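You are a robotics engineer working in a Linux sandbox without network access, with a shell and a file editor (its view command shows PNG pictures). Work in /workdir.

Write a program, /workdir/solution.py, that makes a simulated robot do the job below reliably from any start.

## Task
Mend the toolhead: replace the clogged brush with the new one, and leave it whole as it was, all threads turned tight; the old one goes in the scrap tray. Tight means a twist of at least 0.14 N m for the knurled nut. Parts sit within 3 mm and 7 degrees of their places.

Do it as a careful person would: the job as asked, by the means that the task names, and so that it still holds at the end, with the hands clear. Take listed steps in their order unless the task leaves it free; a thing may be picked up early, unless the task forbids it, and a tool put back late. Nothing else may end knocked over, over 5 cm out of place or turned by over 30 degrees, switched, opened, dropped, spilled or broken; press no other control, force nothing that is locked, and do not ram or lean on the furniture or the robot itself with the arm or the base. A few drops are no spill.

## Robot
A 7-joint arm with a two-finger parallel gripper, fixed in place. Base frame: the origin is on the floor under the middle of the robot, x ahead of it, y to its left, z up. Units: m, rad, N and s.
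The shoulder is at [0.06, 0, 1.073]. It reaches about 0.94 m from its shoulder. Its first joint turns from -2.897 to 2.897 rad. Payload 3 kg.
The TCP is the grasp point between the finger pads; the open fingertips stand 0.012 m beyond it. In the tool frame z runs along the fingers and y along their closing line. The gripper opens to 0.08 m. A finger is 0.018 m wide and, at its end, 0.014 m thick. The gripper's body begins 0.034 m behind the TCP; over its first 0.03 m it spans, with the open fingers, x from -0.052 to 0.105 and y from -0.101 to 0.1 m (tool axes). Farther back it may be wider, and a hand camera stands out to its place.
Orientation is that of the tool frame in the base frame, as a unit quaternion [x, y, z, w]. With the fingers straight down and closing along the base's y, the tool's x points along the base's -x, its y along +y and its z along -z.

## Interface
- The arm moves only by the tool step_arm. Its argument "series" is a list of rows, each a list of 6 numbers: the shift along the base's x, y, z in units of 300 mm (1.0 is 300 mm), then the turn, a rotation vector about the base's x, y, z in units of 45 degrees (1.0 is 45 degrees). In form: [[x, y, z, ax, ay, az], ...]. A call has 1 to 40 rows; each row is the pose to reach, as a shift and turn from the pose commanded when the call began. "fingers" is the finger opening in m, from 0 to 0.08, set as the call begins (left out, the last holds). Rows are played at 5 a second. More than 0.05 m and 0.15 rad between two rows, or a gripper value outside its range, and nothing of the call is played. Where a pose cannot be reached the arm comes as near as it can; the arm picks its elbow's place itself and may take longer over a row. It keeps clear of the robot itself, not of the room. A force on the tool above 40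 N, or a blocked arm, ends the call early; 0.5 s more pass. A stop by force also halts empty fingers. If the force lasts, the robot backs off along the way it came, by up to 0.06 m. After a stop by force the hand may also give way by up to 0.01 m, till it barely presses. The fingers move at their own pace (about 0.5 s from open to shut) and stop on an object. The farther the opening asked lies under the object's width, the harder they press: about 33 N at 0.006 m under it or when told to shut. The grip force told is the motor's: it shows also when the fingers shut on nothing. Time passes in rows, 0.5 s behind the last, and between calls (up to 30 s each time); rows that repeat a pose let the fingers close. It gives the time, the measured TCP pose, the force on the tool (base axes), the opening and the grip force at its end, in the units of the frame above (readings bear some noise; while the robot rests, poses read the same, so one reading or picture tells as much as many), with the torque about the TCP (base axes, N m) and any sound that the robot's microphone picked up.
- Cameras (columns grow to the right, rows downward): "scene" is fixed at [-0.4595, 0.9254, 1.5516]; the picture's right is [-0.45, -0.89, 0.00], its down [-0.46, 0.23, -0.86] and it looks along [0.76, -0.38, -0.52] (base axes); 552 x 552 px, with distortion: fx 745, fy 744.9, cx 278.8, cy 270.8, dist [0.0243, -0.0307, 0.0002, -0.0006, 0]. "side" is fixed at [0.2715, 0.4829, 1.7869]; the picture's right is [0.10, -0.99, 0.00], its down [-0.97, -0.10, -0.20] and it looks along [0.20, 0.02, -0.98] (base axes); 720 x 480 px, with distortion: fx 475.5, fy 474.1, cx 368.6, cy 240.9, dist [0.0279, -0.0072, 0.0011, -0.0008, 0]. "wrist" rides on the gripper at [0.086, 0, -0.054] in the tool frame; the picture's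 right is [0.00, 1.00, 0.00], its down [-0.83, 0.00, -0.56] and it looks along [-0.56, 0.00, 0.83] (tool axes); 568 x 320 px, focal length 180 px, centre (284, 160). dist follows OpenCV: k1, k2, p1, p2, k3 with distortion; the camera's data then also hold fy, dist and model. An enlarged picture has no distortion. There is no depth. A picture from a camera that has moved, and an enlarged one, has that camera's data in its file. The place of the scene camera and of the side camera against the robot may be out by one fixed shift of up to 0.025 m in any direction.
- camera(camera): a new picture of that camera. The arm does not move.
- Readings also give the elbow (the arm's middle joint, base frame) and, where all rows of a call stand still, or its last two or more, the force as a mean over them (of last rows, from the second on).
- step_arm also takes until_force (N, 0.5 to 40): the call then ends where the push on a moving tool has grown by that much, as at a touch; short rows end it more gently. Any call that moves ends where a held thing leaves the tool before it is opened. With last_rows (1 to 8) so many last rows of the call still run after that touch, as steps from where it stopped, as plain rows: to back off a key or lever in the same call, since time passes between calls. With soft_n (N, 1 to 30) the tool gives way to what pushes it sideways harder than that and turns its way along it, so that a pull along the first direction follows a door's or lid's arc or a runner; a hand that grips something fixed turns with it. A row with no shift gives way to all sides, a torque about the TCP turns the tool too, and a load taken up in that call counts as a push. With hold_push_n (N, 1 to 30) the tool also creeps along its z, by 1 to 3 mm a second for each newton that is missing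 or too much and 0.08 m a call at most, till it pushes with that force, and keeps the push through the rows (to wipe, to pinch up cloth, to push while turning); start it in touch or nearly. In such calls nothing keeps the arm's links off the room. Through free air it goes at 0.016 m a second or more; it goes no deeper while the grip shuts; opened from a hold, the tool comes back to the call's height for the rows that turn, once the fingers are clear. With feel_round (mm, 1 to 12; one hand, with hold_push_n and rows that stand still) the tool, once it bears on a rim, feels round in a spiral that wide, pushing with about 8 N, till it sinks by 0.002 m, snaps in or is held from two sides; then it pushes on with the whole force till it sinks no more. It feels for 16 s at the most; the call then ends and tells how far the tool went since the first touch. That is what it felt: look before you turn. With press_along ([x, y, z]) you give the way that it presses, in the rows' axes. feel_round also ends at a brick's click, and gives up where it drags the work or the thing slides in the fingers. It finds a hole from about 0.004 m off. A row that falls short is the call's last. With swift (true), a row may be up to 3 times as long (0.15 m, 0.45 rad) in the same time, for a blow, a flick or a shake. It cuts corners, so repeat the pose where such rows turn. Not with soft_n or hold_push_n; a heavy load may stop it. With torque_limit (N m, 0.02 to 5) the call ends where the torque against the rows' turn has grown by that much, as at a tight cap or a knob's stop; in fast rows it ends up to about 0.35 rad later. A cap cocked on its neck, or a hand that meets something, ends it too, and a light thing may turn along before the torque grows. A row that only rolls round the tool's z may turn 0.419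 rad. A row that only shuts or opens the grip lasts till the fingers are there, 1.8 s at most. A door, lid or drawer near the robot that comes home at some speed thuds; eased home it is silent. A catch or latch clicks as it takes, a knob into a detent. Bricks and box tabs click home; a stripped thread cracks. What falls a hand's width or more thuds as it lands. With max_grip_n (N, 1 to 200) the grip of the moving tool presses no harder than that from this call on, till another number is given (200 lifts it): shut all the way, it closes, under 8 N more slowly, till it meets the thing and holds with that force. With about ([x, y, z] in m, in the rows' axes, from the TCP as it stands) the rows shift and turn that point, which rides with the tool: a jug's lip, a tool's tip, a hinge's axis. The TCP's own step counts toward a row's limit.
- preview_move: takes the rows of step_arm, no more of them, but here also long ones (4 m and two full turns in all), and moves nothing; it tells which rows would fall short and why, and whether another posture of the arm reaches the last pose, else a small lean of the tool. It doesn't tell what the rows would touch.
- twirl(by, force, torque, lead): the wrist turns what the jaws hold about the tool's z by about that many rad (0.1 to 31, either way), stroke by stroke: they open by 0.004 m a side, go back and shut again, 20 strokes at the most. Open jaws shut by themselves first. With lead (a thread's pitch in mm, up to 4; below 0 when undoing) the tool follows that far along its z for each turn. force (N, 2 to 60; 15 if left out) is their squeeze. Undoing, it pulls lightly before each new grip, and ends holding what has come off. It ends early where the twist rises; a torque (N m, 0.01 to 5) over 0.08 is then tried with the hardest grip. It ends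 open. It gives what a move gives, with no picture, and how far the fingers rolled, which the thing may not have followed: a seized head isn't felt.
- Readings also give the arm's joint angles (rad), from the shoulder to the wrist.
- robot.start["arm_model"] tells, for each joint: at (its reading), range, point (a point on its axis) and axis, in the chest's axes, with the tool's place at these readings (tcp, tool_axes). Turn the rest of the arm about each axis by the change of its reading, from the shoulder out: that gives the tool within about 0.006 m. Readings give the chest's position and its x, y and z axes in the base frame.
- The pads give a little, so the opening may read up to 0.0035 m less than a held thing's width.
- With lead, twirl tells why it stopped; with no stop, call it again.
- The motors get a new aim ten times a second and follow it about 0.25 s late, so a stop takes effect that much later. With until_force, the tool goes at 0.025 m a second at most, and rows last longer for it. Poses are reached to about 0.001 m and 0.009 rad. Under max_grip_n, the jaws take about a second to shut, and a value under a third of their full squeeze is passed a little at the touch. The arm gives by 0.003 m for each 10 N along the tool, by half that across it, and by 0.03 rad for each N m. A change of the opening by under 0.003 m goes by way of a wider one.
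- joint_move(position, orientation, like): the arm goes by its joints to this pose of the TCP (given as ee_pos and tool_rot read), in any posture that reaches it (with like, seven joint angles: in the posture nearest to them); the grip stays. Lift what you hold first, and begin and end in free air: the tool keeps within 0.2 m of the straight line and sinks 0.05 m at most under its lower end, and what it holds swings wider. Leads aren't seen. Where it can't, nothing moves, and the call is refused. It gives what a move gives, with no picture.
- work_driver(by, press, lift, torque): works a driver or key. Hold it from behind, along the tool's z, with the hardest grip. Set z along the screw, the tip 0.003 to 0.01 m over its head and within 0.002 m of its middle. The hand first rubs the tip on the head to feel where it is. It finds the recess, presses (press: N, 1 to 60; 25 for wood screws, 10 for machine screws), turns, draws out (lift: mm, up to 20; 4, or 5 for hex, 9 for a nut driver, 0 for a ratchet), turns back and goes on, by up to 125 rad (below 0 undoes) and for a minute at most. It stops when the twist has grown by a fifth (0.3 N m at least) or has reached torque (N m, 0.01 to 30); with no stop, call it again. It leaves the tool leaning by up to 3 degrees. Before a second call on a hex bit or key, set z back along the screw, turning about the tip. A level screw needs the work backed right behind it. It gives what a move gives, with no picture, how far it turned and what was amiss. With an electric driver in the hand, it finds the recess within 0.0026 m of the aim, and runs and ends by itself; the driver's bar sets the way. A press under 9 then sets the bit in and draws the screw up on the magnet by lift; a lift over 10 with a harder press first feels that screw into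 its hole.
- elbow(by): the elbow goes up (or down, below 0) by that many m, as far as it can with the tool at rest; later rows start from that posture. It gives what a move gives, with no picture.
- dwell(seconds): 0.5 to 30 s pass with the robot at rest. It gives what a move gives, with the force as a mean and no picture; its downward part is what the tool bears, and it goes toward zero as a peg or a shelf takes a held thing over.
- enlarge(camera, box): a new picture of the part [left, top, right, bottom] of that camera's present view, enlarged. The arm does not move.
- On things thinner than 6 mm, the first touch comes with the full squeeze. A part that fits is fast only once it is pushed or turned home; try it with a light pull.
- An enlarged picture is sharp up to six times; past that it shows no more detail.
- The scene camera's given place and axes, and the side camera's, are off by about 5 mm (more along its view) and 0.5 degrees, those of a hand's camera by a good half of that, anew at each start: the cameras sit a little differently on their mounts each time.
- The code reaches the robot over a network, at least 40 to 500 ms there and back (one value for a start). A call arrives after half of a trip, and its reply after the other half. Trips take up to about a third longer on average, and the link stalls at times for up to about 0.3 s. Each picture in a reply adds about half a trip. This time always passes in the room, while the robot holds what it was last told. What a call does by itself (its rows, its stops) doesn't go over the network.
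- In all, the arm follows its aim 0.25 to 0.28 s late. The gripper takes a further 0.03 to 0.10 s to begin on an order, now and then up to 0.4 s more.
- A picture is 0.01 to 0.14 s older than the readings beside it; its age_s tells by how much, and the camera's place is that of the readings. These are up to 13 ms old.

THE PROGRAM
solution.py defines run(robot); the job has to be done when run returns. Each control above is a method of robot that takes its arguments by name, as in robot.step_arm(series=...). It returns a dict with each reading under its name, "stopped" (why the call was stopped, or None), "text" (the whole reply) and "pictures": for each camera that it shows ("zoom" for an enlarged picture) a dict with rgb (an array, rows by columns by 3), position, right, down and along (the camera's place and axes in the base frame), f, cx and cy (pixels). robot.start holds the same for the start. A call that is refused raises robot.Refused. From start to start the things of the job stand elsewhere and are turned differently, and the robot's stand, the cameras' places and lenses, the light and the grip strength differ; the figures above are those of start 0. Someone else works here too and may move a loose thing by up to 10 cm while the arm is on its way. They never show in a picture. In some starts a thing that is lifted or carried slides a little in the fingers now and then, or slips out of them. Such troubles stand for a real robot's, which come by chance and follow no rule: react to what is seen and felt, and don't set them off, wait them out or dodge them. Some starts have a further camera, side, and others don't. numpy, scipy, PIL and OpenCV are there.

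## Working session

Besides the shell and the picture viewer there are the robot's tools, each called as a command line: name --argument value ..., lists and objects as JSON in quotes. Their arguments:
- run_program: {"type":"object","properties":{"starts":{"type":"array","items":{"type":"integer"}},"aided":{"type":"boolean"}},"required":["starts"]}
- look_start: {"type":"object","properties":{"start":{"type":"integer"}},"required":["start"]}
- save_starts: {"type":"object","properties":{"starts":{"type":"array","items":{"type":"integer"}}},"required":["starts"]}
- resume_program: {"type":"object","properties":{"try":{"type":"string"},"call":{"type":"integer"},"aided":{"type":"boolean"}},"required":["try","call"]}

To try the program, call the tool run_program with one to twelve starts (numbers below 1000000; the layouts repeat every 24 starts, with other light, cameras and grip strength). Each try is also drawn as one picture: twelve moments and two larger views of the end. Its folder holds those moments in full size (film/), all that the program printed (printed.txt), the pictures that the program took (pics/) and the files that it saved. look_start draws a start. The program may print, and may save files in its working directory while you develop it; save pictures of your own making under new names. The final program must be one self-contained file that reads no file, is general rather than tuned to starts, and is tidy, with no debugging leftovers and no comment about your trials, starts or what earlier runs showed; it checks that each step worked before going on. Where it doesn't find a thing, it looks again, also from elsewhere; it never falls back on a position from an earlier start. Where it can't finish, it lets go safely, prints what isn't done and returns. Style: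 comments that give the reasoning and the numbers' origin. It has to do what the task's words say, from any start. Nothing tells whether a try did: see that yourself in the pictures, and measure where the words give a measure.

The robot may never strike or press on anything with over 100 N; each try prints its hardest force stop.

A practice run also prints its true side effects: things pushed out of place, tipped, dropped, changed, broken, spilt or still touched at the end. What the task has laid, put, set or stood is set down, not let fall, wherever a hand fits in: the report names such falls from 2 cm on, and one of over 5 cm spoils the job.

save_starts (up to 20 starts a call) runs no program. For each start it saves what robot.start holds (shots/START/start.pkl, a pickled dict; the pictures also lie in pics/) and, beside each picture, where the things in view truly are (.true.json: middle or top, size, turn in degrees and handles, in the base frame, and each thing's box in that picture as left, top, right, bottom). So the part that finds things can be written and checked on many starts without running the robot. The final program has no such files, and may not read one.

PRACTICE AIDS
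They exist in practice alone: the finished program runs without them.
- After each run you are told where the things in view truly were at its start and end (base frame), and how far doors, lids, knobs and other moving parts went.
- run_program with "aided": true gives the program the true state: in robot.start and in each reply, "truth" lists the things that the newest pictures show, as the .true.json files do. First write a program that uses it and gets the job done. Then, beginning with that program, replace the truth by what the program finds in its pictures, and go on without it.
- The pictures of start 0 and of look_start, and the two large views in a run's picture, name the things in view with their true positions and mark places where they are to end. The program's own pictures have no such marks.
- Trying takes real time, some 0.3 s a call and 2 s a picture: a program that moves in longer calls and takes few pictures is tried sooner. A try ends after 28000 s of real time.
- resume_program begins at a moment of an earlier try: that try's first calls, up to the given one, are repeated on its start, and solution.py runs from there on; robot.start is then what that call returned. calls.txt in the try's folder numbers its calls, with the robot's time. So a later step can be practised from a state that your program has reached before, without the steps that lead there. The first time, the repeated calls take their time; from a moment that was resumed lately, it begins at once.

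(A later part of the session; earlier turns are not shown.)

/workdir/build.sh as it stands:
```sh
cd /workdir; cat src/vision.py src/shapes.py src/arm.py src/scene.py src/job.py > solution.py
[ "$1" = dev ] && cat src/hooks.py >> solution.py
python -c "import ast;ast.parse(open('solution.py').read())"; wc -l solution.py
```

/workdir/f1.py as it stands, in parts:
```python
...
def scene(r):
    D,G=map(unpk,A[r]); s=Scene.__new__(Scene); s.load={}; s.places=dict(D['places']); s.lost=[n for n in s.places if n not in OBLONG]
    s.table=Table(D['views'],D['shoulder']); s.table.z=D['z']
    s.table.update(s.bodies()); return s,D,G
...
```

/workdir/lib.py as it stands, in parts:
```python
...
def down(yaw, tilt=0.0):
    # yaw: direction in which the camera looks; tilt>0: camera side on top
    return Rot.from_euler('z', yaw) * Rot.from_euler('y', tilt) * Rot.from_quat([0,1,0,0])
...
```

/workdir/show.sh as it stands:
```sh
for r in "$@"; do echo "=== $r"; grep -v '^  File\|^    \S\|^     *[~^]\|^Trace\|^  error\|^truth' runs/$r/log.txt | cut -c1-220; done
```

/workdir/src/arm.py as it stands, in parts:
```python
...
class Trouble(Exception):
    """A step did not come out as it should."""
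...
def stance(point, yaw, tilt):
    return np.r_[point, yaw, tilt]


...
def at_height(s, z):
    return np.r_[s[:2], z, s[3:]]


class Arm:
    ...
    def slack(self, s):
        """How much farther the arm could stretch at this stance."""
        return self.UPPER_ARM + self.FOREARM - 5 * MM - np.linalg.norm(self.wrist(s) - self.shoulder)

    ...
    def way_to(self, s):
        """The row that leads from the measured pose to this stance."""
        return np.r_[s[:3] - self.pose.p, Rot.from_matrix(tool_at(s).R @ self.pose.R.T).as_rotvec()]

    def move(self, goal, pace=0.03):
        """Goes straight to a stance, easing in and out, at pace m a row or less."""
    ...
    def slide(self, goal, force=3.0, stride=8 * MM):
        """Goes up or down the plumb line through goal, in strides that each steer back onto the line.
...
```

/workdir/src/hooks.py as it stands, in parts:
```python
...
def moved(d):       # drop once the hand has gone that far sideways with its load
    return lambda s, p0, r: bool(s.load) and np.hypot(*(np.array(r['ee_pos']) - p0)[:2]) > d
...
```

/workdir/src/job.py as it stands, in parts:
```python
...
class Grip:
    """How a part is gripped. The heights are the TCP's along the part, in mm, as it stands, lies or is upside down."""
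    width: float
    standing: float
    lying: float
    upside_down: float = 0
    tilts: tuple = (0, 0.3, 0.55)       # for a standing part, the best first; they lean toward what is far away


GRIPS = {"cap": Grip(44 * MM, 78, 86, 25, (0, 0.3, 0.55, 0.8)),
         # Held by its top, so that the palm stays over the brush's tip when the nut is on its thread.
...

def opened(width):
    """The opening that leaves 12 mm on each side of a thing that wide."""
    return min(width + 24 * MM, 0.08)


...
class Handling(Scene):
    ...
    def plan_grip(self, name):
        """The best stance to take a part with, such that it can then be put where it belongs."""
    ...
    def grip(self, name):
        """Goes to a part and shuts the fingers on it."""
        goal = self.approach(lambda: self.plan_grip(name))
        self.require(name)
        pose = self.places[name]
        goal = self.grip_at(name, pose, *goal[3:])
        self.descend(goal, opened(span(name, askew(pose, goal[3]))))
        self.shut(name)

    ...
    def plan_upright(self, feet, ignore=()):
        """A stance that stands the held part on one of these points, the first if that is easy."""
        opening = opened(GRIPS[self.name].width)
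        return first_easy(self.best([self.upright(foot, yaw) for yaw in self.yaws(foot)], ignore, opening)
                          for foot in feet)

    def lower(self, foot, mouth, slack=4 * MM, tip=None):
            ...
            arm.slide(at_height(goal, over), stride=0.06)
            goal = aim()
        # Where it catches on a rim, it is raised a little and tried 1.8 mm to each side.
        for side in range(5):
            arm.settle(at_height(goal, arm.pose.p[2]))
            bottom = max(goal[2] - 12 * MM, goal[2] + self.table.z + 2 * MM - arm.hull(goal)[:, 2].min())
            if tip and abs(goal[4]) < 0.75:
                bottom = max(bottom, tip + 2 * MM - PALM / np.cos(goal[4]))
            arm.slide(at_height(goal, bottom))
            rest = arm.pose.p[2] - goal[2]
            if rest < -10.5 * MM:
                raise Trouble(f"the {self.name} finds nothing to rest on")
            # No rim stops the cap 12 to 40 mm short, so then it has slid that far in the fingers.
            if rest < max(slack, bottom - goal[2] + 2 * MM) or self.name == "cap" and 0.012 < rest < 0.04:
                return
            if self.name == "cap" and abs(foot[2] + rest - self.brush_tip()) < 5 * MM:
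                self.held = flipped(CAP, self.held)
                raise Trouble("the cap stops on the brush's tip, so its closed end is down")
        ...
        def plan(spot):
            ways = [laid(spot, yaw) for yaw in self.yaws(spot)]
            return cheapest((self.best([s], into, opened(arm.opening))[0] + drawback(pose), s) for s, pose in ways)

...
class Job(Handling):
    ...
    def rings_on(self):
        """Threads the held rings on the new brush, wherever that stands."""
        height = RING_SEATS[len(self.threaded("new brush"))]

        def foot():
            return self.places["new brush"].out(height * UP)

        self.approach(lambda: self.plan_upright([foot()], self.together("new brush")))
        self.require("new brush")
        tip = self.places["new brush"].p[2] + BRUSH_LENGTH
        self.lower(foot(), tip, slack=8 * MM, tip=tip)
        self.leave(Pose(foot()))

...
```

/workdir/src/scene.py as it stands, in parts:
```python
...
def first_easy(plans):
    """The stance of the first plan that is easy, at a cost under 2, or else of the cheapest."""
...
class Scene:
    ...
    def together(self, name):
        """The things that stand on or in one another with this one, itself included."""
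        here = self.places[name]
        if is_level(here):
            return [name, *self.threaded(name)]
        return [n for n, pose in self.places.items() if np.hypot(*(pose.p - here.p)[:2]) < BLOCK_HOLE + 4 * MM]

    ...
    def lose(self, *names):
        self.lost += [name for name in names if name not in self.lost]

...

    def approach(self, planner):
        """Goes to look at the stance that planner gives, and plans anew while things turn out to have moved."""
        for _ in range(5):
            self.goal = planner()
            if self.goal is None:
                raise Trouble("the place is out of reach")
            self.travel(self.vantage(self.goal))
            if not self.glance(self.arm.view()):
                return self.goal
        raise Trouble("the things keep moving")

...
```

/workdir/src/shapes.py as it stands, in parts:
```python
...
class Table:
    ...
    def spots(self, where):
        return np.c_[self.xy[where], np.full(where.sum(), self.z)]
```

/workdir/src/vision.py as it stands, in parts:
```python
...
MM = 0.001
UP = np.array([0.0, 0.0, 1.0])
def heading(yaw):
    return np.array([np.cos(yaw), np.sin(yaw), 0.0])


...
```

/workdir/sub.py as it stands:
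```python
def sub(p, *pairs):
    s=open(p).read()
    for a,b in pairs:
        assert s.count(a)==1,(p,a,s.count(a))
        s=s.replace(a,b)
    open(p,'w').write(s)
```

```bash
cd /workdir && bash show.sh 033_start13 | grep -v elbow | head -90; for s in 12 14 15 16 17 18 19 20 21 22 23; do echo $s; grep -h "best cost\|Trouble\|NO sup\|moved=True" runs/033_start$s/log.txt | cut -c1-150; done
```

```text
=== 033_start13
key 13 []
== look_round call 0 t 0 real 0 cpu 1 
== cap_off call 20 t 44 real 122 cpu 24 
     best cost 1.5 [0.5802 0.5798 0.8714 3.8938 0.    ]
  #22 at [0.5802 0.5798 0.8765] yaw 223 (rel 175) tilt 17 slack 0.081
  #23 measure cap ok sup 0.75  d=[0.3 0.6 0. ] 
  #32 shut ['cap'] w 0.0434 [-0.0247 -0.      0.0799] [ 0.29  0.   -0.96]
   #33 step_arm p=[0.5807, 0.5804, 0.8813] w=0.0434/35.4 F=[0.4, 0.0, -0.2]  {'heard': 'pop'}
   #35 dwell p=[0.5802, 0.5805, 0.888] w=0.0434/34.8 F=[0.12, -0.13, -0.37]  
== park cap call 40 t 80 real 167 cpu 26 
  #43 at [0.7951 0.2651 0.823 ] yaw 205 (rel 185) tilt 17 slack 0.074
  #44 held cap sup 0.56 dfoot=[-0.4 -0.1 -0.7] swing 0.010 side 0.003 
  #51 held cap sup 0.58 dfoot=[-0.3 -0.1  0.5] swing -0.005 side 0.006 
   #54 step_arm p=[0.7965, 0.2642, 0.823] w=0.0434/34.6 F=[-0.5, 0.4, 0.6] stopped in row 1: TOUCH 
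   #55 step_arm p=[0.7964, 0.2641, 0.823] w=0.0434/35.3 F=[0.0, -0.8, 0.6] stopped in row 1: TOUCH 
  #55 lowered cap off [ 0.6 -1.1  0.1]
  #58 measure cap ok sup 0.57  d=[ 1.2 -0.4 -0. ] 
== nut_off call 58 t 107 real 203 cpu 28 
  #61 at [0.5802 0.5798 0.8624] yaw -37 (rel -85) tilt 0 slack 0.024
  #62 measure nut ok sup 0.96  d=[-0.6  1.2  0. ] 
  #72 shut ['nut'] w 0.0313 [0.001  0.     0.0509] [ 0.  0. -1.]
   #76 dwell p=[0.5794, 0.5794, 0.8721] w=0.0307/35.3 F=[1.13, -0.83, -2.2]  
  #82 shut ['nut'] w 0.0314 [-0.0005  0.      0.0501] [ 0.  0. -1.]
   #86 dwell p=[0.5799, 0.5798, 0.8728] w=0.0313/34.5 F=[-0.02, 0.15, -2.25]  
  #93 shut ['nut'] w 0.0316 [-0.0007 -0.      0.0493] [ 0.  0. -1.]
   #97 dwell p=[0.5801, 0.5801, 0.8727] w=0.0316/34.7 F=[0.02, 0.26, -2.34]  
  #106 shut ['nut'] w 0.0309 [ 0.0009 -0.      0.0482] [-0.01  0.   -1.  ]
   #110 dwell p=[0.582, 0.5796, 0.873] w=0.0309/34.9 F=[-1.44, 1.46, -2.08]  
   #112 step_arm p=[0.5819, 0.5799, 0.8648] w=0.0309/34.8 F=[-1.4, 0.5, 0.1] stopped in row 1: TOUCH 
   #113 step_arm p=[0.5818, 0.5794, 0.8648] w=0.0309/35.0 F=[-0.9, 1.1, 0.2] stopped in row 1: TOUCH 
  #120 shut ['nut'] w 0.0315 [-0.     0.     0.047] [ 0.  0. -1.]
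   #124 dwell p=[0.5799, 0.5795, 0.8729] w=0.0314/34.3 F=[0.06, 0.05, -0.59]  
== park nut call 128 t 282 real 513 cpu 29 
  #130 at [0.4499 0.6349 0.7864] yaw 223 (rel 165) tilt 0 slack 0.054
  #131 held nut sup 0.94 dfoot=[ 0.8  0.3 -0.8] swing 0.010 side 0.003 
  #138 held nut sup 0.91 dfoot=[ 0.1 -0.  -0.1] swing 0.000 side 0.003 
   #141 step_arm p=[0.4491, 0.6343, 0.7869] w=0.0314/34.4 F=[0.1, -0.2, -0.6] stopped in row 1: TOUCH 
   #142 step_arm p=[0.4488, 0.6345, 0.7869] w=0.0314/34.1 F=[0.0, -0.6, 0.0] stopped in row 1: TOUCH 
  #142 lowered nut off [0.1 0.1 1.4]
  #145 measure nut ok sup 0.91  d=[0.5 0.  0. ] 
== take buffer call 145 t 308 real 550 cpu 32 
  #147 at [0.5802 0.5798 0.8394] yaw 223 (rel 175) tilt 50 slack 0.127
  #148 measure buffer ok sup 0.92 [0.78 0.5 ] d=[ 0.6  1.5 -0. ] 
  #159 shut ['buffer', 'sleeve'] w 0.0206 [-0.0095  0.      0.0077] [ 0.76  0.   -0.64]
== rings_on call 163 t 333 real 573 cpu 33 
     best cost 3.0 [0.4865 0.7948 0.8136 4.1326 0.8708]
  #166 at [0.4865 0.7948 0.8136] yaw 237 (rel 175) tilt 50 slack 0.001
  #167 measure new brush ok sup 0.94  d=[1.4 1.3 0. ] 
  #168 held buffer sup 0.96 dfoot=[ 0.7  0.3 -1. ] swing 0.020 side 0.001 
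  #171 held buffer sup 0.93 dfoot=[-0.   0.1 -0.1] swing 0.015 side 0.003 
   #183 step_arm p=[0.4888, 0.7965, 0.814] w=0.0206/35.3 F=[0.3, -0.7, 1.1] stopped in row 1: TOUCH 
   #184 step_arm p=[0.4893, 0.7964, 0.814] w=0.0206/35.3 F=[2.2, 0.4, 0.8] stopped in row 1: TOUCH 
  #184 lowered buffer off [1.7 0.  1.7]
  #191 measure buffer ok sup 0.85 [0.92 0.88] d=[-0.1  1.1  0. ] 
== take old brush call 191 t 372 real 621 cpu 36 
  #196 at [0.5802 0.5798 0.8594] yaw 103 (rel 55) tilt -45 slack 0.087
  #197 measure old brush ok sup 0.87  d=[-0.6  1.   0. ] 
  #211 shut ['old brush'] w 0.0071 [ 0.0632 -0.      0.0636] [-0.71  0.   -0.71]
== into_tray call 218 t 405 real 650 cpu 37 
  #219 held old brush sup 0.93 dfoot=[ 1.1  0.8 -1.2] swing -0.012 side -0.004 
  #222 at [0.6659 0.4396 0.7603] yaw 129 (rel 93) tilt 34 slack 0.037
  #223 measure tray ok sup 0.90  d=[-0.   0.6  0. ] 
  #224 held old brush sup 0.96 dfoot=[ 0.5  0.  -0.5] swing -0.005 side -0.004 
   #233 step_arm p=[0.6657, 0.4403, 0.7618] w=0.0071/34.8 F=[1.0, 0.1, 1.1] stopped in row 1: TOUCH 
   #234 step_arm p=[0.6659, 0.4404, 0.7618] w=0.0071/35.1 F=[0.2, 1.2, 0.0] stopped in row 1: TOUCH 
  #239 measure old brush ok sup 0.87  d=[-9.2 -2.4  0. ] 
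== take new brush call 239 t 439 real 689 cpu 41 
     best cost 1.5 [0.5802 0.5798 0.8684 1.4503 0.    ]
Trouble: the place is out of reach
== take new brush call 241 t 442 real 691 cpu 41 
     best cost 1.5 [0.5802 0.5798 0.8684 1.4503 0.    ]
Trouble: the place is out of reach
== take new brush call 243 t 444 real 693 cpu 42 
     best cost 1.5 [0.5802 0.5798 0.8684 1.4503 0.    ]
Trouble: the place is out of reach
== take new brush call 245 t 446 real 695 cpu 42 
     best cost 1.5 [0.5802 0.5798 0.8684 1.4503 0.    ]
Trouble: the place is out of reach
== take new brush call 247 t 449 real 696 cpu 42 
     best cost 1.5 [0.5802 0.5798 0.8684 1.4503 0.    ]
Trouble: the place is out of reach
== take new brush call 249 t 451 real 698 cpu 43 
     best cost 1.5 [0.5802 0.5798 0.8684 1.4503 0.    ]
Trouble: the place is out of reach
== take new brush call 251 t 453 real 699 cpu 43 
     best cost 1.5 [0.5802 0.5798 0.8684 1.4503 0.    ]
Trouble: the place is out of reach
== take new brush call 253 t 456 real 701 cpu 43 
     best cost 1.5 [0.5802 0.5798 0.8684 1.4503 0.    ]
12
14
     best cost 2.2 [0.545  0.6148 0.8711 3.9572 0.    ]
  #173 glance moved=True {}
  #229 glance moved=True {}
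     best cost 2.2 [0.545  0.6148 0.8681 1.3392 0.    ]
     best cost 1.6 [0.4387 0.7478 0.8421 4.3309 0.3   ]
     best cost 2.2 [0.5452 0.6148 0.8572 1.6881 0.    ]
     best cost 1.2 [ 0.7819  0.2852  0.8171 -0.0601  0.    ]
     best cost 2.2 [ 0.545   0.6148  0.8712 -0.0571  0.    ]
15
16
Trouble: the fingers missed the nut
  #319 glance moved=True {}
17
  #23 glance moved=True {}
  #46 glance moved=True {}
18
  #22 glance moved=True {}
  #44 glance moved=True {}
Trouble: a part slipped from the fingers
  #193 locate buffer NO sup 0.90 [0.03] d=[  0.7   2.5 -14.9] 
  #315 glance moved=True {}
  #337 glance moved=True {}
19
  #262 glance moved=True {}
  #288 glance moved=True {}
20
21
22
23
```

View /workdir/runs/033_start13/film.png

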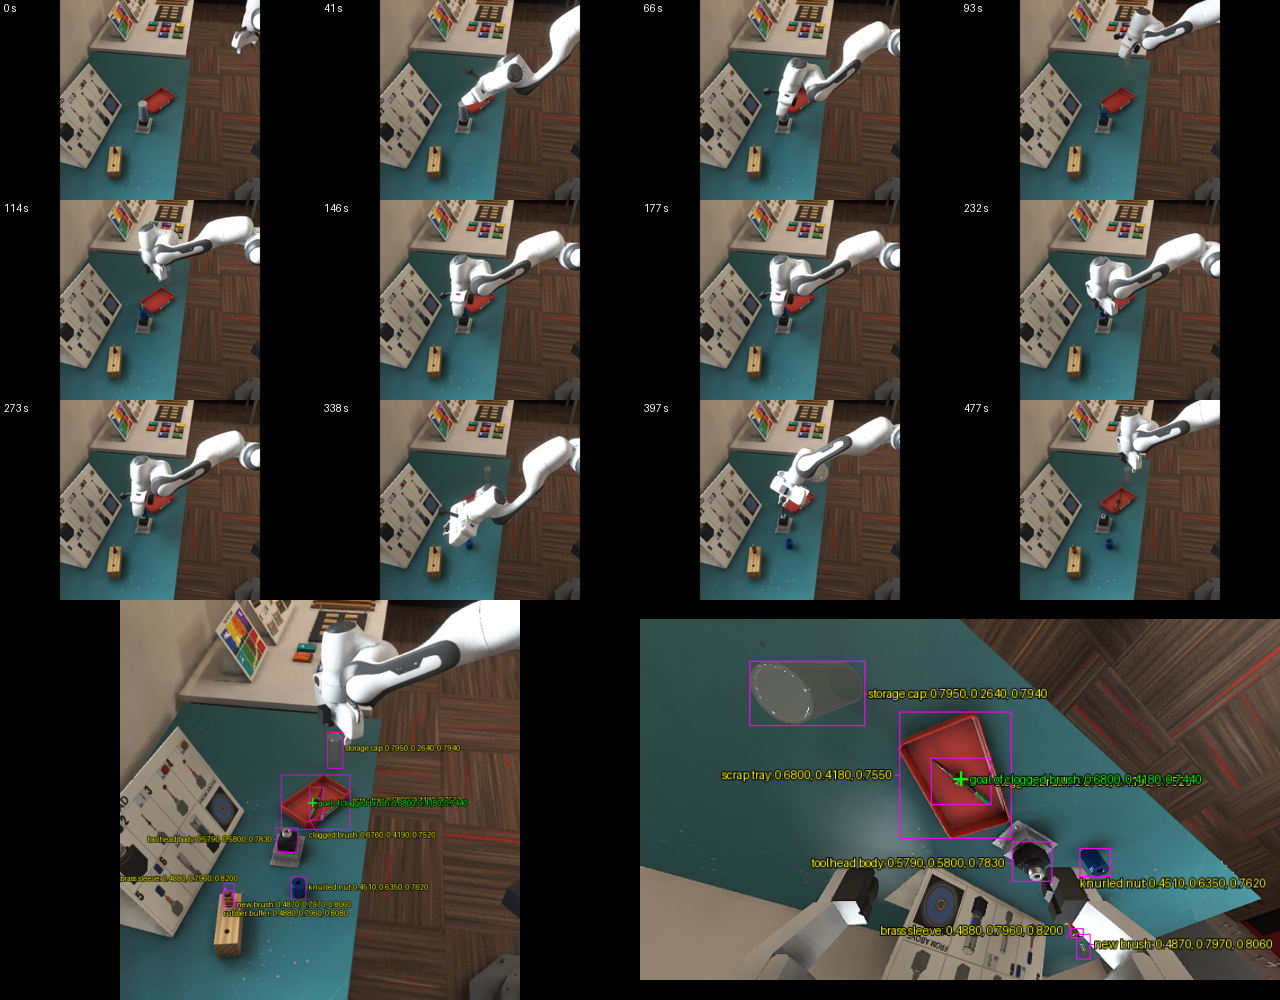

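```bash
cd /workdir && cp solution.py /tmp/keep.py && cat src/vision.py src/shapes.py src/arm.py > solution.py && cat >> solution.py <<'E'

def run(robot):
    arm = Arm(robot)
    np.set_printoptions(precision=4, suppress=True, linewidth=200)
    b = -0.4      # away from the table's things, high up
    z0 = 1.0
    arm.move(at_height(arm.stance, 1.1))
    for tilt in (0.87, 1.0):
        s0 = stance([*(arm.shoulder + 0.7 * heading(1.08))[:2], 1.1], 1.08 + 3.1, tilt)
        arm.move(s0)
        for z in (0.8136, 0.843):
            for r in (0.895, 0.9, 0.905, 0.91, 0.915, 0.92, 0.925, 0.93):
                s = stance([*(arm.shoulder + r * heading(1.08))[:2], z], 1.08 + 3.1, tilt)
                w = arm.way_to(s)
                rows = [(w * k / 10 / ([0.3] * 3 + [np.pi / 4] * 3)).tolist() for k in range(1, 11)]
                rep = robot.preview_move(series=rows)
                print(tilt, z, r, 'slack %.4f' % arm.slack(s), rep['text'][:230].replace('\n', ' | '))
E
```

```text
(no output)
```

run_program --starts '[13]'

```text
start 13: the program ran to its end; ended at 17 s after 36 calls; force stops 0; side effects: none; picture: runs/034_start13/film.png
truly, at the start (base frame, m): new brush middle [0.487, 0.795, 0.806], turned -34.0 degrees; knurled nut middle [0.58, 0.58, 0.834], turned -45.0 degrees; storage cap middle [0.58, 0.58, 0.849], turned -45.0 degrees; clogged brush middle [0.58, 0.58, 0.832], turned -45.0 degrees; scrap tray top [0.682, 0.419, 0.744], turned -79.0 degrees
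truly, at the end (base frame, m): new brush middle [0.487, 0.795, 0.806], turned -34.0 degrees; knurled nut middle [0.58, 0.58, 0.834], turned -45.0 degrees; storage cap middle [0.58, 0.58, 0.849], turned -45.0 degrees; clogged brush middle [0.58, 0.58, 0.832], turned -45.0 degrees; scrap tray top [0.682, 0.419, 0.744], turned -79.0 degrees; toolhead body middle [0.58, 0.58, 0.783], turned -45.0 degrees; brush block middle [0.458, 0.815, 0.766], turned -34.0 degrees
: row 10 (row 10: the arm is stretched; short by 0.007 m and 0.0 rad; no clear posture reaches the last pose from here)
0.87 0.843 0.925 slack -0.0137 would fall short: row 10 (row 10: the arm is stretched; short by 0.013 m and 0.0 rad; no clear posture reaches the last pose from here)
0.87 0.843 0.93 slack -0.0186 would fall short: row 10 (row 10: the arm is stretched; short by 0.019 m and 0.0 rad; no clear posture reaches the last pose from here)
1.0 0.8136 0.895 slack 0.0063 every row is in reach
1.0 0.8136 0.9 slack 0.0015 every row is in reach
1.0 0.8136 0.905 slack -0.0032 would fall short: row 10 (row 10: joint 2 at its end (1 is at the shoulder); short by 0.005 m and 0.0 rad; another posture of the arm reaches the last pose)
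1.0 0.8136 0.91 slack -0.0080 would fall short: row 10 (row 10: joint 2 at its end (1 is at the shoulder); short by 0.01 m and 0.0 rad; no clear posture reaches the last pose from here)
1.0 0.8136 0.915 slack -0.0128 would fall short: row 10 (row 10: joint 2 at its end (1 is at the shoulder); short by 0.016 m and 0.0 rad; no clear posture reaches the last pose from here)
1.0 0.8136 0.92 slack -0.0175 would fall short: row 10 (row 10: joint 2 at its end (1 is at the shoulder); short by 0.022 m and 0.0 rad; no clear posture reaches the last pose from here)
1.0 0.8136 0.925 slack -0.0223 would fall short: row 10 (row 10: the arm is stretched; short by 0.029 m and 0.0 rad; no clear posture reaches the last pose from here)
1.0 0.8136 0.93 slack -0.0271 would fall short: row 10 (row 10: the arm is stretched; short by 0.033 m and 0.0 rad; no clear posture reaches the last pose from here)
1.0 0.843 0.895 slack 0.0149 every row is in reach
1.0 0.843 0.9 slack 0.0101 every row is in reach
1.0 0.843 0.905 slack 0.0053 every row is in reach
1.0 0.843 0.91 slack 0.0004 every row is in reach
1.0 0.843 0.915 slack -0.0044 would fall short: row 10 (row 10: the arm is stretched; short by 0.006 m and 0.0 rad; another posture of the arm reaches the last pose)
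1.0 0.843 0.92 slack -0.0092 would fall short: row 10 (row 10: the arm is stretched; short by 0.011 m and 0.0 rad; no clear posture reaches the last pose from here)
1.0 0.843 0.925 slack -0.0140 would fall short: row 10 (row 10: the arm is stretched; short by 0.017 m and 0.0 rad; no clear posture reaches the last pose from here)
1.0 0.843 0.93 slack -0.0188 would fall short: row 10 (row 10: the arm is stretched; short by 0.022 m and 0.0 rad; no clear posture reaches the last pose from here)
```

```bash
cd /workdir && python3 - <<'E'
from sub import sub
sub('src/job.py',
('''    tilts: tuple = (0, 0.3, 0.55)       # for a standing part, the best first; they lean toward what is far away
''','''    # For a standing part, the best first. Leaning lengthens the reach, most of all at about 0.9 rad.
    tilts: tuple = (0, 0.3, 0.55, 0.85)
'''),
('''Grip(44 * MM, 78, 86, 25, (0, 0.3, 0.55, 0.8)),''','''Grip(44 * MM, 78, 86, 25),'''),
('''        goal = self.approach(lambda: self.plan_grip(name))
''','''        goal = self.approach(lambda: self.plan_grip(name), name)
'''),
('''            arm.slide(at_height(goal, bottom))
''','''            while arm.slack(at_height(goal, bottom)) < 0 and bottom < goal[2] + SHORT:
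                bottom += MM
            arm.slide(at_height(goal, bottom))
'''),
('''def opened(width):''','''# At the end of its reach the arm gets less far down. Rings may then slide this far on the brush by themselves.
SHORT = 18 * MM


def opened(width):'''),
('''        self.approach(lambda: self.plan_upright([foot()], self.together("new brush")))
''','''        def plan():
            low, high = (self.plan_upright([foot() + rise * UP], self.together("new brush")) for rise in (0, SHORT))
            return high if low is None else low

        self.approach(plan, "new brush")
'''))
sub('src/scene.py',
('''    def approach(self, planner):
        """Goes to look at the stance that planner gives, and plans anew while things turn out to have moved."""
''','''    def approach(self, planner, *things):
        """Goes to look at the stance that planner gives, and plans anew while things turn out to have moved.

        If there is no such stance, the things that it is for will be looked for anew.
        """
'''),
('''                raise Trouble("the place is out of reach")
''','''                self.lose(*things)
                raise Trouble(f"the {next(iter(things), 'place')} is out of reach")
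'''))
E
grep -n "self.approach" src/*.py; bash build.sh dev; sed -n '/def lower/,/def park/p' src/job.py
```

```text
src/job.py:152:        goal = self.approach(lambda: self.plan_grip(name), name)
src/job.py:270:        goal = self.approach(lambda: self.plan_upright(self.parking()))
src/job.py:296:        goal = self.approach(lambda: first_easy(map(plan, spots())))
src/job.py:376:        self.approach(lambda: self.nut_stance(yaw))
src/job.py:408:        self.approach(plan, "new brush")
src/job.py:426:        self.approach(lambda: self.plan_upright([self.seat(name).p], self.together("dock")))
2146 solution.py
    def lower(self, foot, mouth, slack=4 * MM, tip=None):
        """Lowers the held part till it rests with its foot at that point, or no more than slack over it.

        It is lined up over the height mouth. tip is the height of a brush's tip that the palm must not meet.
        """
        arm, yaw = self.arm, self.arm.stance[3]

        def aim(offset=np.zeros(3)):
            self.measure_held()
            return self.upright(foot + offset, yaw)

        goal = aim()
        arm.settle(at_height(goal, arm.pose.p[2]))
        over = goal[2] + mouth - foot[2] + 0.012
        if arm.pose.p[2] > over + 0.02:
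            arm.slide(at_height(goal, over), stride=0.06)
            goal = aim()
        # Where it catches on a rim, it is raised a little and tried 1.8 mm to each side.
        for side in range(5):
            arm.settle(at_height(goal, arm.pose.p[2]))
            bottom = max(goal[2] - 12 * MM, goal[2] + self.table.z + 2 * MM - arm.hull(goal)[:, 2].min())
            if tip and abs(goal[4]) < 0.75:
                bottom = max(bottom, tip + 2 * MM - PALM / np.cos(goal[4]))
            while arm.slack(at_height(goal, bottom)) < 0 and bottom < goal[2] + SHORT:
                bottom += MM
            arm.slide(at_height(goal, bottom))
            rest = arm.pose.p[2] - goal[2]
            if rest < -10.5 * MM:
                raise Trouble(f"the {self.name} finds nothing to rest on")
            # No rim stops the cap 12 to 40 mm short, so then it has slid that far in the fingers.
            if rest < max(slack, bottom - goal[2] + 2 * MM) or self.name == "cap" and 0.012 < rest < 0.04:
                return
            if self.name == "cap" and abs(foot[2] + rest - self.brush_tip()) < 5 * MM:
                self.held = flipped(CAP, self.held)
                raise Trouble("the cap stops on the brush's tip, so its closed end is down")
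            arm.slide(at_height(arm.stance, arm.pose.p[2] + 4 * MM), force=6)
            goal = aim(1.8 * MM * heading(yaw + side * np.pi / 2))
        raise Trouble(f"the {self.name} does not go down")

    def park(self):
```

```bash
cd /workdir && python3 - <<'E'
from sub import sub
sub('src/job.py',('''        goal = self.approach(lambda: first_easy(map(plan, spots())))
''','''        goal = self.approach(lambda: first_easy(map(plan, spots())), *into)
'''))
E
bash build.sh dev; bash show.sh 033_start15 | grep -v "TOUCH\|dwell" | cut -c1-130 | tail -62; cat runs/033_start15/printed.txt; ls runs/033_start15
```

```text
2146 solution.py
== rings_on call 168 t 395 real 640 cpu 35 
  #171 at [0.6397 0.2488 0.8142] yaw 158 (rel 135) tilt 50 slack 0.240
  #172 measure new brush ok sup 0.96  d=[ 0.4 -0.9  0. ] 
  #173 held buffer sup 0.99 dfoot=[ 0.9 -0.3 -1.4] swing 0.028 side -0.003 
  #179 held buffer sup 0.95 dfoot=[ 0.4 -0.  -0.5] swing 0.015 side -0.003 
  #192 lowered buffer off [-0.  -0.3  2.1]
  #196 measure buffer ok sup 0.95 [0.87 0.84] d=[ 0.   0.3 -0. ] 
== take old brush call 196 t 440 real 694 cpu 38 
  #199 at [0.7202 0.0504 0.8592] yaw 69 (rel 65) tilt -45 slack 0.182
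  #200 measure old brush ok sup 0.87  d=[ 1.4 -1.  -0. ] 
  #211 shut ['old brush'] w 0.0072 [ 0.064  -0.      0.0639] [-0.71  0.   -0.71]
== into_tray call 218 t 478 real 724 cpu 40 
  #219 held old brush sup 0.92 dfoot=[ 0.2 -0.5 -1.4] swing 0.001 side 0.001 
  #223 at [ 0.681  -0.306   0.7602] yaw -109 (rel -83) tilt 35 slack 0.071
  #224 measure tray ok sup 0.77  d=[-2.4  1.4  0. ] 
  #225 held old brush sup 0.88 dfoot=[ 0.1 -0.1 -0.2] swing 0.001 side 0.002 
  #241 measure old brush ok sup 0.84  d=[-2.4 -3.9  0. ] 
== take new brush call 241 t 529 real 775 cpu 44 
  #244 at [0.6398 0.248  0.8423] yaw 18 (rel -5) tilt 0 slack 0.172
  #245 measure new brush ok sup 0.89 [0.87 0.89] d=[ 0.2 -0.1  0. ] 
  #258 shut ['new brush', 'buffer', 'sleeve'] w 0.0064 [-0.0008 -0.      0.099 ] [ 0.  0. -1.]
== brush_in call 266 t 574 real 819 cpu 46 
  #269 at [0.7196 0.0502 0.8683] yaw 19 (rel 15) tilt 0 slack 0.141
  #270 measure dock ok sup 0.99  d=[0.2 0.1 0. ] 
  #271 held new brush sup 0.73 dfoot=[ 0.1  0.  -1.4] swing -0.002 side 0.002 
  #277 held new brush sup 0.81 dfoot=[ 0.1 -0.1 -0. ] swing -0.001 side 0.002 
  #290 lowered new brush off [ 0.1 -0.1  1.3]
  #293 measure new brush ok sup 0.76 [0.72 0.76] d=[0.1 0.3 0. ] 
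== take nut call 293 t 614 real 889 cpu 50 
  #296 at [0.7579 0.1983 0.7853] yaw -19 (rel -35) tilt 0 slack 0.072
  #297 measure nut ok sup 0.90  d=[ 0.  -0.4  0. ] 
  #311 shut ['nut'] w 0.0315 [0.0001 0.     0.0457] [-0.  0. -1.]
== nut_on call 319 t 659 real 927 cpu 53 
  #321 at [0.7203 0.0505 0.8569] yaw -21 (rel -25) tilt -0 slack 0.141
  #322 measure dock ok sup 0.99  d=[-0.5 -0.2  0. ] 
  #323 held nut sup 0.99 dfoot=[ 0.3 -0.3 -2.2] swing 0.006 side -0.001 
  #327 held nut sup 0.98 dfoot=[0.1 0.  0. ] swing -0.000 side -0.001 
  #340 lowered nut off [0.2 0.2 2.1]
  #343 measure nut ok sup 0.96  d=[0.1 0.3 0. ] 
== tighten call 343 t 693 real 971 cpu 58 
  #345 at [0.7199 0.0503 0.8623] yaw 50 (rel 46) tilt 0 slack 0.141
  #346 measure nut ok sup 0.95  d=[0.2 0.  0. ] 
   #353 twirl p=[0.7198, 0.0498, 0.8606] w=0.0488/0.1 F=[0.15, -0.08, -0.01]  {'fingers rolled': 7.505, 'strokes': 4}
   #356 twirl p=[0.7191, 0.0504, 0.8603] w=0.0488/0.1 F=[0.11, 0.18, 0.01]  {'fingers rolled': 7.505, 'strokes': 4}
   #360 twirl p=[0.7194, 0.0501, 0.8603] w=0.0492/0.1 F=[-0.06, 0.0, -0.11] the twist at the wrist rose to the torque asked for {'
  #367 locate nut ok sup 0.86  d=[-0.6  0.2 -4. ] 
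== take cap call 367 t 835 real 1133 cpu 61 
  #369 at [ 0.7947 -0.145   0.8172] yaw -56 (rel -45) tilt 0 slack 0.052
  #370 measure cap ok sup 0.76  d=[-0.3 -0.3  0. ] 
  #385 shut ['cap'] w 0.0427 [ 0.0002 -0.      0.0785] [-0.  0. -1.]
== cap_on call 393 t 881 real 1175 cpu 65 
  #395 at [0.7199 0.0502 0.8718] yaw -61 (rel -65) tilt -0 slack 0.141
  #396 measure dock ok sup 1.00  d=[0.1 0.3 0. ] 
  #397 held cap sup 0.73 dfoot=[-0.2 -0.4 -1.3] swing 0.002 side 0.000 
  #418 lowered cap off [-0.3 -0.4  2.7]
  #427 measure cap ok sup 0.69  d=[ 0.3 -0.4  0. ] 
== last_look call 427 t 929 real 1236 cpu 67 
  #430 measure tray ok sup 0.84  d=[ 0.2 -1.1  0. ] 
  #431 measure old brush ok sup 0.90  d=[-0.   2.6 -0. ] 
== end call 431 t 935 real 1244 cpu 69 
The toolhead is mended, and the old brush is in the tray.
real 1245.9635808467865
END | The toolhead is mended, and the old brush is in the tray.
calls.txt
film
film.png
log.pkl
log.txt
pics
printed.txt
sheet0.jpg
sheet1.jpg
sheet2.jpg
solution.py
```

View /workdir/runs/033_start15/film.png

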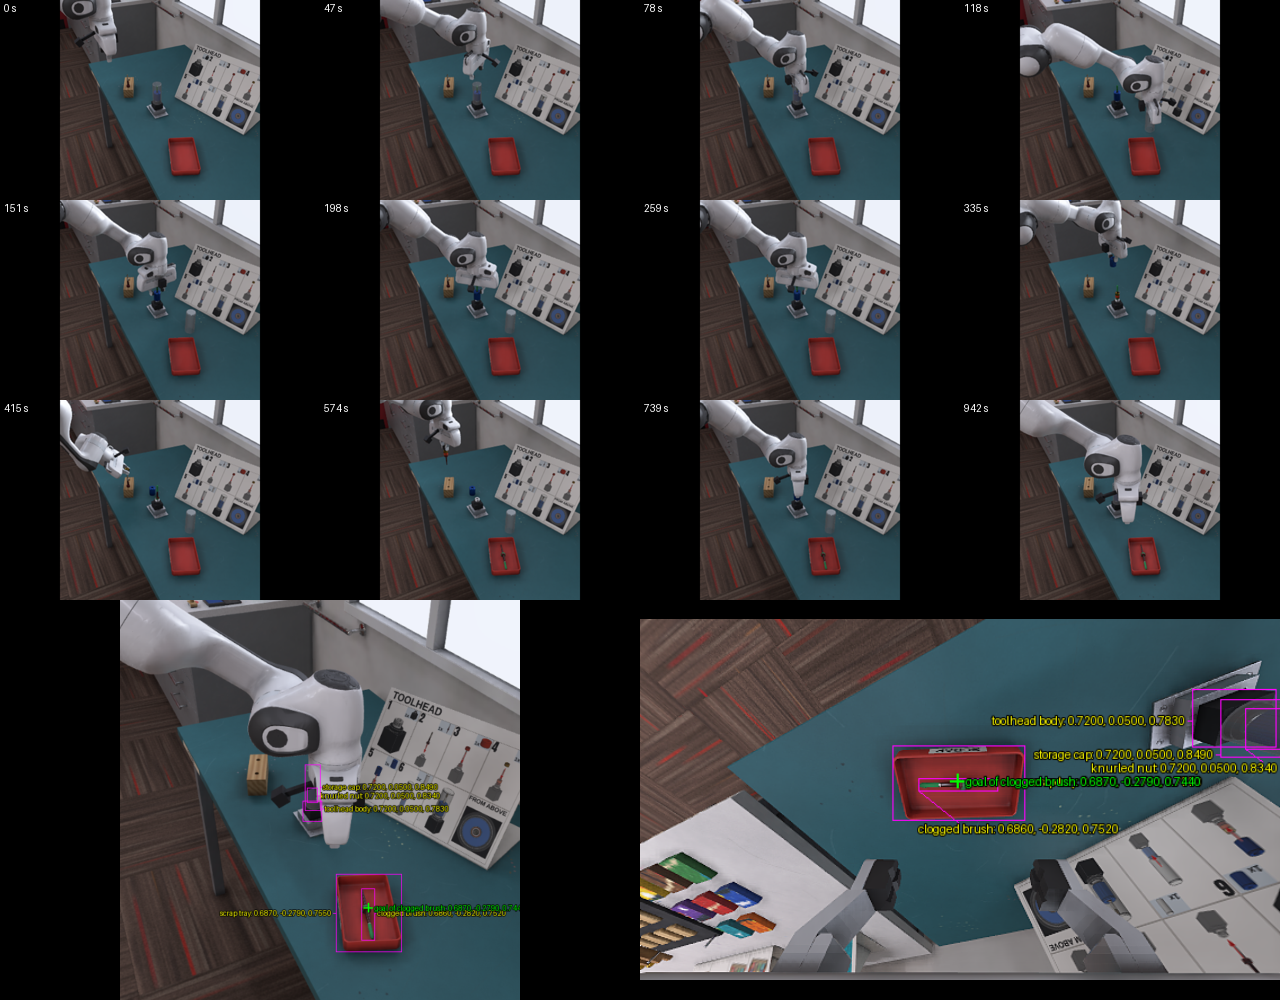

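run_program --starts '[37,61,85,38,39,36,40,44,47,148,150,153]'

```text
start 37: the program ran to its end; ended at 886 s after 429 calls; force stops 0; side effects: none; picture: runs/035_start37/film.png
truly, at the start (base frame, m): new brush middle [0.487, 0.795, 0.806], turned -34.0 degrees; knurled nut middle [0.58, 0.58, 0.834], turned -45.0 degrees; storage cap middle [0.58, 0.58, 0.849], turned -45.0 degrees; clogged brush middle [0.58, 0.58, 0.832], turned -45.0 degrees; scrap tray top [0.682, 0.419, 0.744], turned -79.0 degrees
truly, at the end (base frame, m): new brush middle [0.579, 0.58, 0.832], turned -36.0 degrees; knurled nut middle [0.579, 0.58, 0.834], turned 7.0 degrees; storage cap middle [0.579, 0.58, 0.849], turned -45.0 degrees; clogged brush middle [0.67, 0.416, 0.752], turned -175.0 degrees; scrap tray top [0.677, 0.416, 0.744], turned -78.0 degrees; scrap tray middle [0.677, 0.416, 0.755], turned -78.0 degrees; toolhead body middle [0.579, 0.58, 0.783], turned -45.0 degrees
END | The toolhead is mended, and the old brush is in the tray.

start 61: the program ran to its end; ended at 1608 s after 1080 calls; force stops 0; side effects: none; picture: runs/035_start61/film.png
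truly, at the start (base frame, m): new brush middle [0.487, 0.795, 0.806], turned -34.0 degrees; knurled nut middle [0.58, 0.58, 0.834], turned -45.0 degrees; storage cap middle [0.58, 0.58, 0.849], turned -45.0 degrees; clogged brush middle [0.58, 0.58, 0.832], turned -45.0 degrees; scrap tray top [0.682, 0.419, 0.744], turned -79.0 degrees
truly, at the end (base frame, m): new brush middle [0.579, 0.579, 0.832], turned -37.0 degrees; knurled nut middle [0.37, 0.735, 0.756], turned 146.0 degrees; storage cap middle [0.8, 0.269, 0.794], turned -63.0 degrees; clogged brush middle [0.68, 0.421, 0.752], turned 29.0 degrees; scrap tray top [0.682, 0.419, 0.744], turned -80.0 degrees; brush block middle [0.458, 0.815, 0.766], turned -33.0 degrees; toolhead body middle [0.58, 0.58, 0.783], turned -45.0 degrees; leaflet middle [0.723, 0.824, 0.873], turned -52.0 degrees; scrap tray middle [0.682, 0.419, 0.755], turned -80.0 degrees
END | Trouble: a part slipped from the fingers | Trouble: a part slipped from the fingers | Trouble: the nut does not go down | Trouble: the nut does not go down | Trouble: the nut does not go down | Trouble: the nut does not go down | Trouble: the nut does not go down | Trouble: the nut does not go down | Trouble: the nut does not go down | Trouble: the nut does not go down | Trouble: the nut does not go down | Trouble: the nut does not go down | Trouble: the nut does not go down | Trouble: the nut does not go down | Trouble: the nut does not go down | Stopping: too many tries | Not done: the nut is not fitted; the cap is not fitted

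start 85: the program ran to its end; ended at 871 s after 439 calls; force stops 0; side effects: none; picture: runs/035_start85/film.png
truly, at the start (base frame, m): new brush middle [0.487, 0.795, 0.806], turned -34.0 degrees; knurled nut middle [0.58, 0.58, 0.834], turned -45.0 degrees; storage cap middle [0.58, 0.58, 0.849], turned -45.0 degrees; clogged brush middle [0.58, 0.58, 0.832], turned -45.0 degrees; scrap tray top [0.682, 0.419, 0.744], turned -79.0 degrees
truly, at the end (base frame, m): new brush middle [0.58, 0.58, 0.832], turned -38.0 degrees; knurled nut middle [0.58, 0.579, 0.834], turned -13.0 degrees; storage cap middle [0.58, 0.579, 0.849], turned -34.0 degrees; clogged brush middle [0.679, 0.419, 0.752], turned 62.0 degrees; scrap tray top [0.682, 0.42, 0.744], turned -79.0 degrees; scrap tray middle [0.682, 0.42, 0.755], turned -79.0 degrees; toolhead body middle [0.58, 0.579, 0.783], turned -45.0 degrees
END | The toolhead is mended, and the old brush is in the tray.

start 38: the program ran to its end; ended at 988 s after 447 calls; force stops 0; side effects: none; picture: runs/035_start38/film.png
truly, at the start (base frame, m): new brush middle [0.438, 0.748, 0.806], turned -25.0 degrees; knurled nut middle [0.544, 0.615, 0.834], turned -45.0 degrees; storage cap middle [0.544, 0.615, 0.849], turned -45.0 degrees; clogged brush middle [0.544, 0.615, 0.832], turned -45.0 degrees; scrap tray top [0.641, 0.417, 0.744], turned -32.0 degrees
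truly, at the end (base frame, m): new brush middle [0.543, 0.615, 0.832], turned -29.0 degrees; knurled nut middle [0.545, 0.616, 0.834], turned -8.0 degrees; storage cap middle [0.545, 0.616, 0.849], turned -34.0 degrees; clogged brush middle [0.637, 0.417, 0.752], turned 82.0 degrees; scrap tray top [0.641, 0.417, 0.744], turned -33.0 degrees; scrap tray middle [0.641, 0.417, 0.755], turned -33.0 degrees; toolhead body middle [0.545, 0.616, 0.783], turned -45.0 degrees
END | The toolhead is mended, and the old brush is in the tray.

start 39: the program ran to its end; ended at 942 s after 425 calls; force stops 0; side effects: none; picture: runs/035_start39/film.png
truly, at the start (base frame, m): new brush middle [0.64, 0.248, 0.806], turned -113.0 degrees; knurled nut middle [0.72, 0.05, 0.834], turned -90.0 degrees; storage cap middle [0.72, 0.05, 0.849], turned -90.0 degrees; clogged brush middle [0.72, 0.05, 0.832], turned -90.0 degrees; scrap tray top [0.687, -0.279, 0.744], turned -112.0 degrees; brush block middle [0.653, 0.28, 0.766], turned -113.0 degrees
truly, at the end (base frame, m): new brush middle [0.72, 0.051, 0.832], turned -114.0 degrees; knurled nut middle [0.72, 0.051, 0.834], turned -43.0 degrees; storage cap middle [0.72, 0.051, 0.849], turned -109.0 degrees; clogged brush middle [0.687, -0.284, 0.752], turned 172.0 degrees; scrap tray top [0.687, -0.279, 0.744], turned -112.0 degrees; scrap tray middle [0.687, -0.279, 0.755], turned -112.0 degrees; toolhead body middle [0.72, 0.051, 0.783], turned -90.0 degrees
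END | The toolhead is mended, and the old brush is in the tray.

start 36: the program ran to its end; ended at 873 s after 445 calls; force stops 0; side effects: none; picture: runs/035_start36/film.png
truly, at the start (base frame, m): new brush middle [0.415, 0.628, 0.806], turned -60.0 degrees; knurled nut middle [0.474, 0.544, 0.834], turned -45.0 degrees; storage cap middle [0.474, 0.544, 0.849], turned -45.0 degrees; clogged brush middle [0.474, 0.544, 0.832], turned -45.0 degrees; scrap tray top [0.703, 0.399, 0.744], turned -11.0 degrees
truly, at the end (base frame, m): new brush middle [0.473, 0.546, 0.832], turned -52.0 degrees; knurled nut middle [0.474, 0.545, 0.834], turned -5.0 degrees; storage cap middle [0.474, 0.545, 0.849], turned -75.0 degrees; clogged brush middle [0.694, 0.415, 0.752], turned 55.0 degrees; scrap tray top [0.707, 0.404, 0.744], turned -12.0 degrees; scrap tray middle [0.707, 0.404, 0.755], turned -12.0 degrees; toolhead body middle [0.474, 0.545, 0.783], turned -45.0 degrees; brush block middle [0.398, 0.66, 0.766], turned -60.0 degrees; leaflet middle [0.711, 0.785, 0.873], turned -62.0 degrees
END | The toolhead is mended, and the old brush is in the tray.

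start 40: the program ran to its end; ended at 786 s after 411 calls; force stops 0; side effects: none; picture: runs/035_start40/film.png
truly, at the start (base frame, m): new brush middle [0.216, 0.773, 0.806], turned -56.0 degrees; knurled nut middle [0.403, 0.615, 0.834], turned -45.0 degrees; storage cap middle [0.403, 0.615, 0.849], turned -45.0 degrees; clogged brush middle [0.403, 0.615, 0.832], turned -45.0 degrees; scrap tray top [0.629, 0.474, 0.744], turned -38.0 degrees
truly, at the end (base frame, m): new brush middle [0.404, 0.617, 0.832], turned -78.0 degrees; knurled nut middle [0.403, 0.615, 0.834], turned -8.0 degrees; storage cap middle [0.403, 0.615, 0.849], turned -79.0 degrees; clogged brush middle [0.625, 0.477, 0.752], turned 69.0 degrees; scrap tray top [0.629, 0.474, 0.744], turned -38.0 degrees; scrap tray middle [0.629, 0.474, 0.755], turned -38.0 degrees; toolhead body middle [0.403, 0.615, 0.783], turned -45.0 degrees
END | The toolhead is mended, and the old brush is in the tray.

start 44: the program ran to its end; ended at 826 s after 422 calls; force stops 0; side effects: none; picture: runs/035_start44/film.png
truly, at the start (base frame, m): new brush middle [0.106, 0.726, 0.806], turned -82.0 degrees; knurled nut middle [0.191, 0.615, 0.834], turned -45.0 degrees; storage cap middle [0.191, 0.615, 0.849], turned -45.0 degrees; clogged brush middle [0.191, 0.615, 0.832], turned -45.0 degrees; scrap tray top [0.488, 0.514, 0.744], turned -15.0 degrees; toolhead body middle [0.191, 0.615, 0.783], turned -45.0 degrees; brush block middle [0.101, 0.761, 0.766], turned -82.0 degrees; scrap tray middle [0.488, 0.514, 0.755], turned -15.0 degrees
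truly, at the end (base frame, m): new brush middle [0.191, 0.615, 0.832], turned -78.0 degrees; knurled nut middle [0.191, 0.615, 0.834], turned -11.0 degrees; storage cap middle [0.191, 0.615, 0.849], turned -75.0 degrees; clogged brush middle [0.485, 0.515, 0.752], turned 170.0 degrees; scrap tray top [0.488, 0.516, 0.744], turned -15.0 degrees; scrap tray middle [0.488, 0.516, 0.755], turned -15.0 degrees; toolhead body middle [0.191, 0.615, 0.783], turned -45.0 degrees
END | The toolhead is mended, and the old brush is in the tray.

start 47: the program ran to its end; ended at 934 s after 498 calls; force stops 0; side effects: none; picture: runs/035_start47/film.png
truly, at the start (base frame, m): new brush middle [0.297, 0.706, 0.806], turned -46.0 degrees; knurled nut middle [0.438, 0.651, 0.834], turned -45.0 degrees; storage cap middle [0.438, 0.651, 0.849], turned -45.0 degrees; clogged brush middle [0.438, 0.651, 0.832], turned -45.0 degrees; scrap tray top [0.653, 0.494, 0.744], turned -33.0 degrees; toolhead body middle [0.438, 0.651, 0.783], turned -45.0 degrees; scrap tray middle [0.653, 0.494, 0.755], turned -33.0 degrees; brush block middle [0.273, 0.732, 0.766], turned -46.0 degrees
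truly, at the end (base frame, m): new brush middle [0.44, 0.649, 0.832], turned -54.0 degrees; knurled nut middle [0.438, 0.65, 0.834], turned -26.0 degrees; storage cap middle [0.438, 0.65, 0.849], turned -65.0 degrees; clogged brush middle [0.653, 0.491, 0.752], turned 71.0 degrees; scrap tray top [0.654, 0.493, 0.744], turned -33.0 degrees; scrap tray middle [0.654, 0.493, 0.755], turned -33.0 degrees; toolhead body middle [0.438, 0.65, 0.783], turned -45.0 degrees
END | Trouble: a part slipped from the fingers | The toolhead is mended, and the old brush is in the tray.

start 148: the program ran to its end; ended at 828 s after 403 calls; force stops 0; side effects: none; picture: runs/035_start148/film.png
truly, at the start (base frame, m): new brush middle [0.453, 0.61, 0.806], turned -50.0 degrees; knurled nut middle [0.58, 0.58, 0.834], turned -45.0 degrees; storage cap middle [0.58, 0.58, 0.849], turned -45.0 degrees; clogged brush middle [0.58, 0.58, 0.832], turned -45.0 degrees; scrap tray top [0.776, 0.434, 0.744], turned -17.0 degrees
truly, at the end (base frame, m): new brush middle [0.58, 0.579, 0.832], turned -19.0 degrees; knurled nut middle [0.58, 0.58, 0.834], turned -14.0 degrees; storage cap middle [0.58, 0.58, 0.849], turned -25.0 degrees; clogged brush middle [0.77, 0.423, 0.752], turned -118.0 degrees; scrap tray top [0.776, 0.431, 0.744], turned -17.0 degrees; scrap tray middle [0.776, 0.431, 0.755], turned -17.0 degrees; toolhead body middle [0.58, 0.58, 0.783], turned -44.0 degrees; brush block middle [0.43, 0.637, 0.766], turned -50.0 degrees
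END | The toolhead is mended, and the old brush is in the tray.

start 150: the program ran to its end; ended at 781 s after 404 calls; force stops 0; side effects: none; picture: runs/035_start150/film.png
truly, at the start (base frame, m): new brush middle [0.396, 0.672, 0.806], turned -34.0 degrees; knurled nut middle [0.544, 0.615, 0.834], turned -45.0 degrees; storage cap middle [0.544, 0.615, 0.849], turned -45.0 degrees; clogged brush middle [0.544, 0.615, 0.832], turned -45.0 degrees; scrap tray top [0.62, 0.39, 0.744], turned -57.0 degrees; scrap tray middle [0.62, 0.39, 0.755], turned -57.0 degrees
truly, at the end (base frame, m): new brush middle [0.545, 0.614, 0.832], turned -23.0 degrees; knurled nut middle [0.544, 0.615, 0.834], turned -27.0 degrees; storage cap middle [0.544, 0.615, 0.849], turned -36.0 degrees; clogged brush middle [0.618, 0.393, 0.752], turned 31.0 degrees; scrap tray top [0.621, 0.392, 0.744], turned -58.0 degrees; scrap tray middle [0.621, 0.392, 0.755], turned -58.0 degrees; toolhead body middle [0.544, 0.615, 0.783], turned -44.0 degrees; brush block middle [0.367, 0.691, 0.766], turned -34.0 degrees
END | The toolhead is mended, and the old brush is in the tray.

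start 153: the program ran to its end; ended at 848 s after 415 calls; force stops 0; side effects: none; picture: runs/035_start153/film.png
truly, at the start (base frame, m): new brush middle [0.365, 0.582, 0.806], turned -49.0 degrees; knurled nut middle [0.509, 0.438, 0.834], turned -45.0 degrees; storage cap middle [0.509, 0.438, 0.849], turned -45.0 degrees; clogged brush middle [0.509, 0.438, 0.832], turned -45.0 degrees; scrap tray top [0.738, 0.173, 0.744], turned -10.0 degrees; scrap tray middle [0.738, 0.173, 0.755], turned -10.0 degrees
truly, at the end (base frame, m): new brush middle [0.508, 0.438, 0.832], turned -59.0 degrees; knurled nut middle [0.509, 0.438, 0.834], turned -60.0 degrees; storage cap middle [0.509, 0.438, 0.849], turned -55.0 degrees; clogged brush middle [0.734, 0.177, 0.752], turned 59.0 degrees; scrap tray top [0.738, 0.175, 0.744], turned -10.0 degrees; scrap tray middle [0.738, 0.175, 0.755], turned -10.0 degrees; toolhead body middle [0.509, 0.438, 0.783], turned -45.0 degrees; leaflet middle [0.768, 0.51, 0.873], turned -45.0 degrees
END | The toolhead is mended, and the old brush is in the tray.
```

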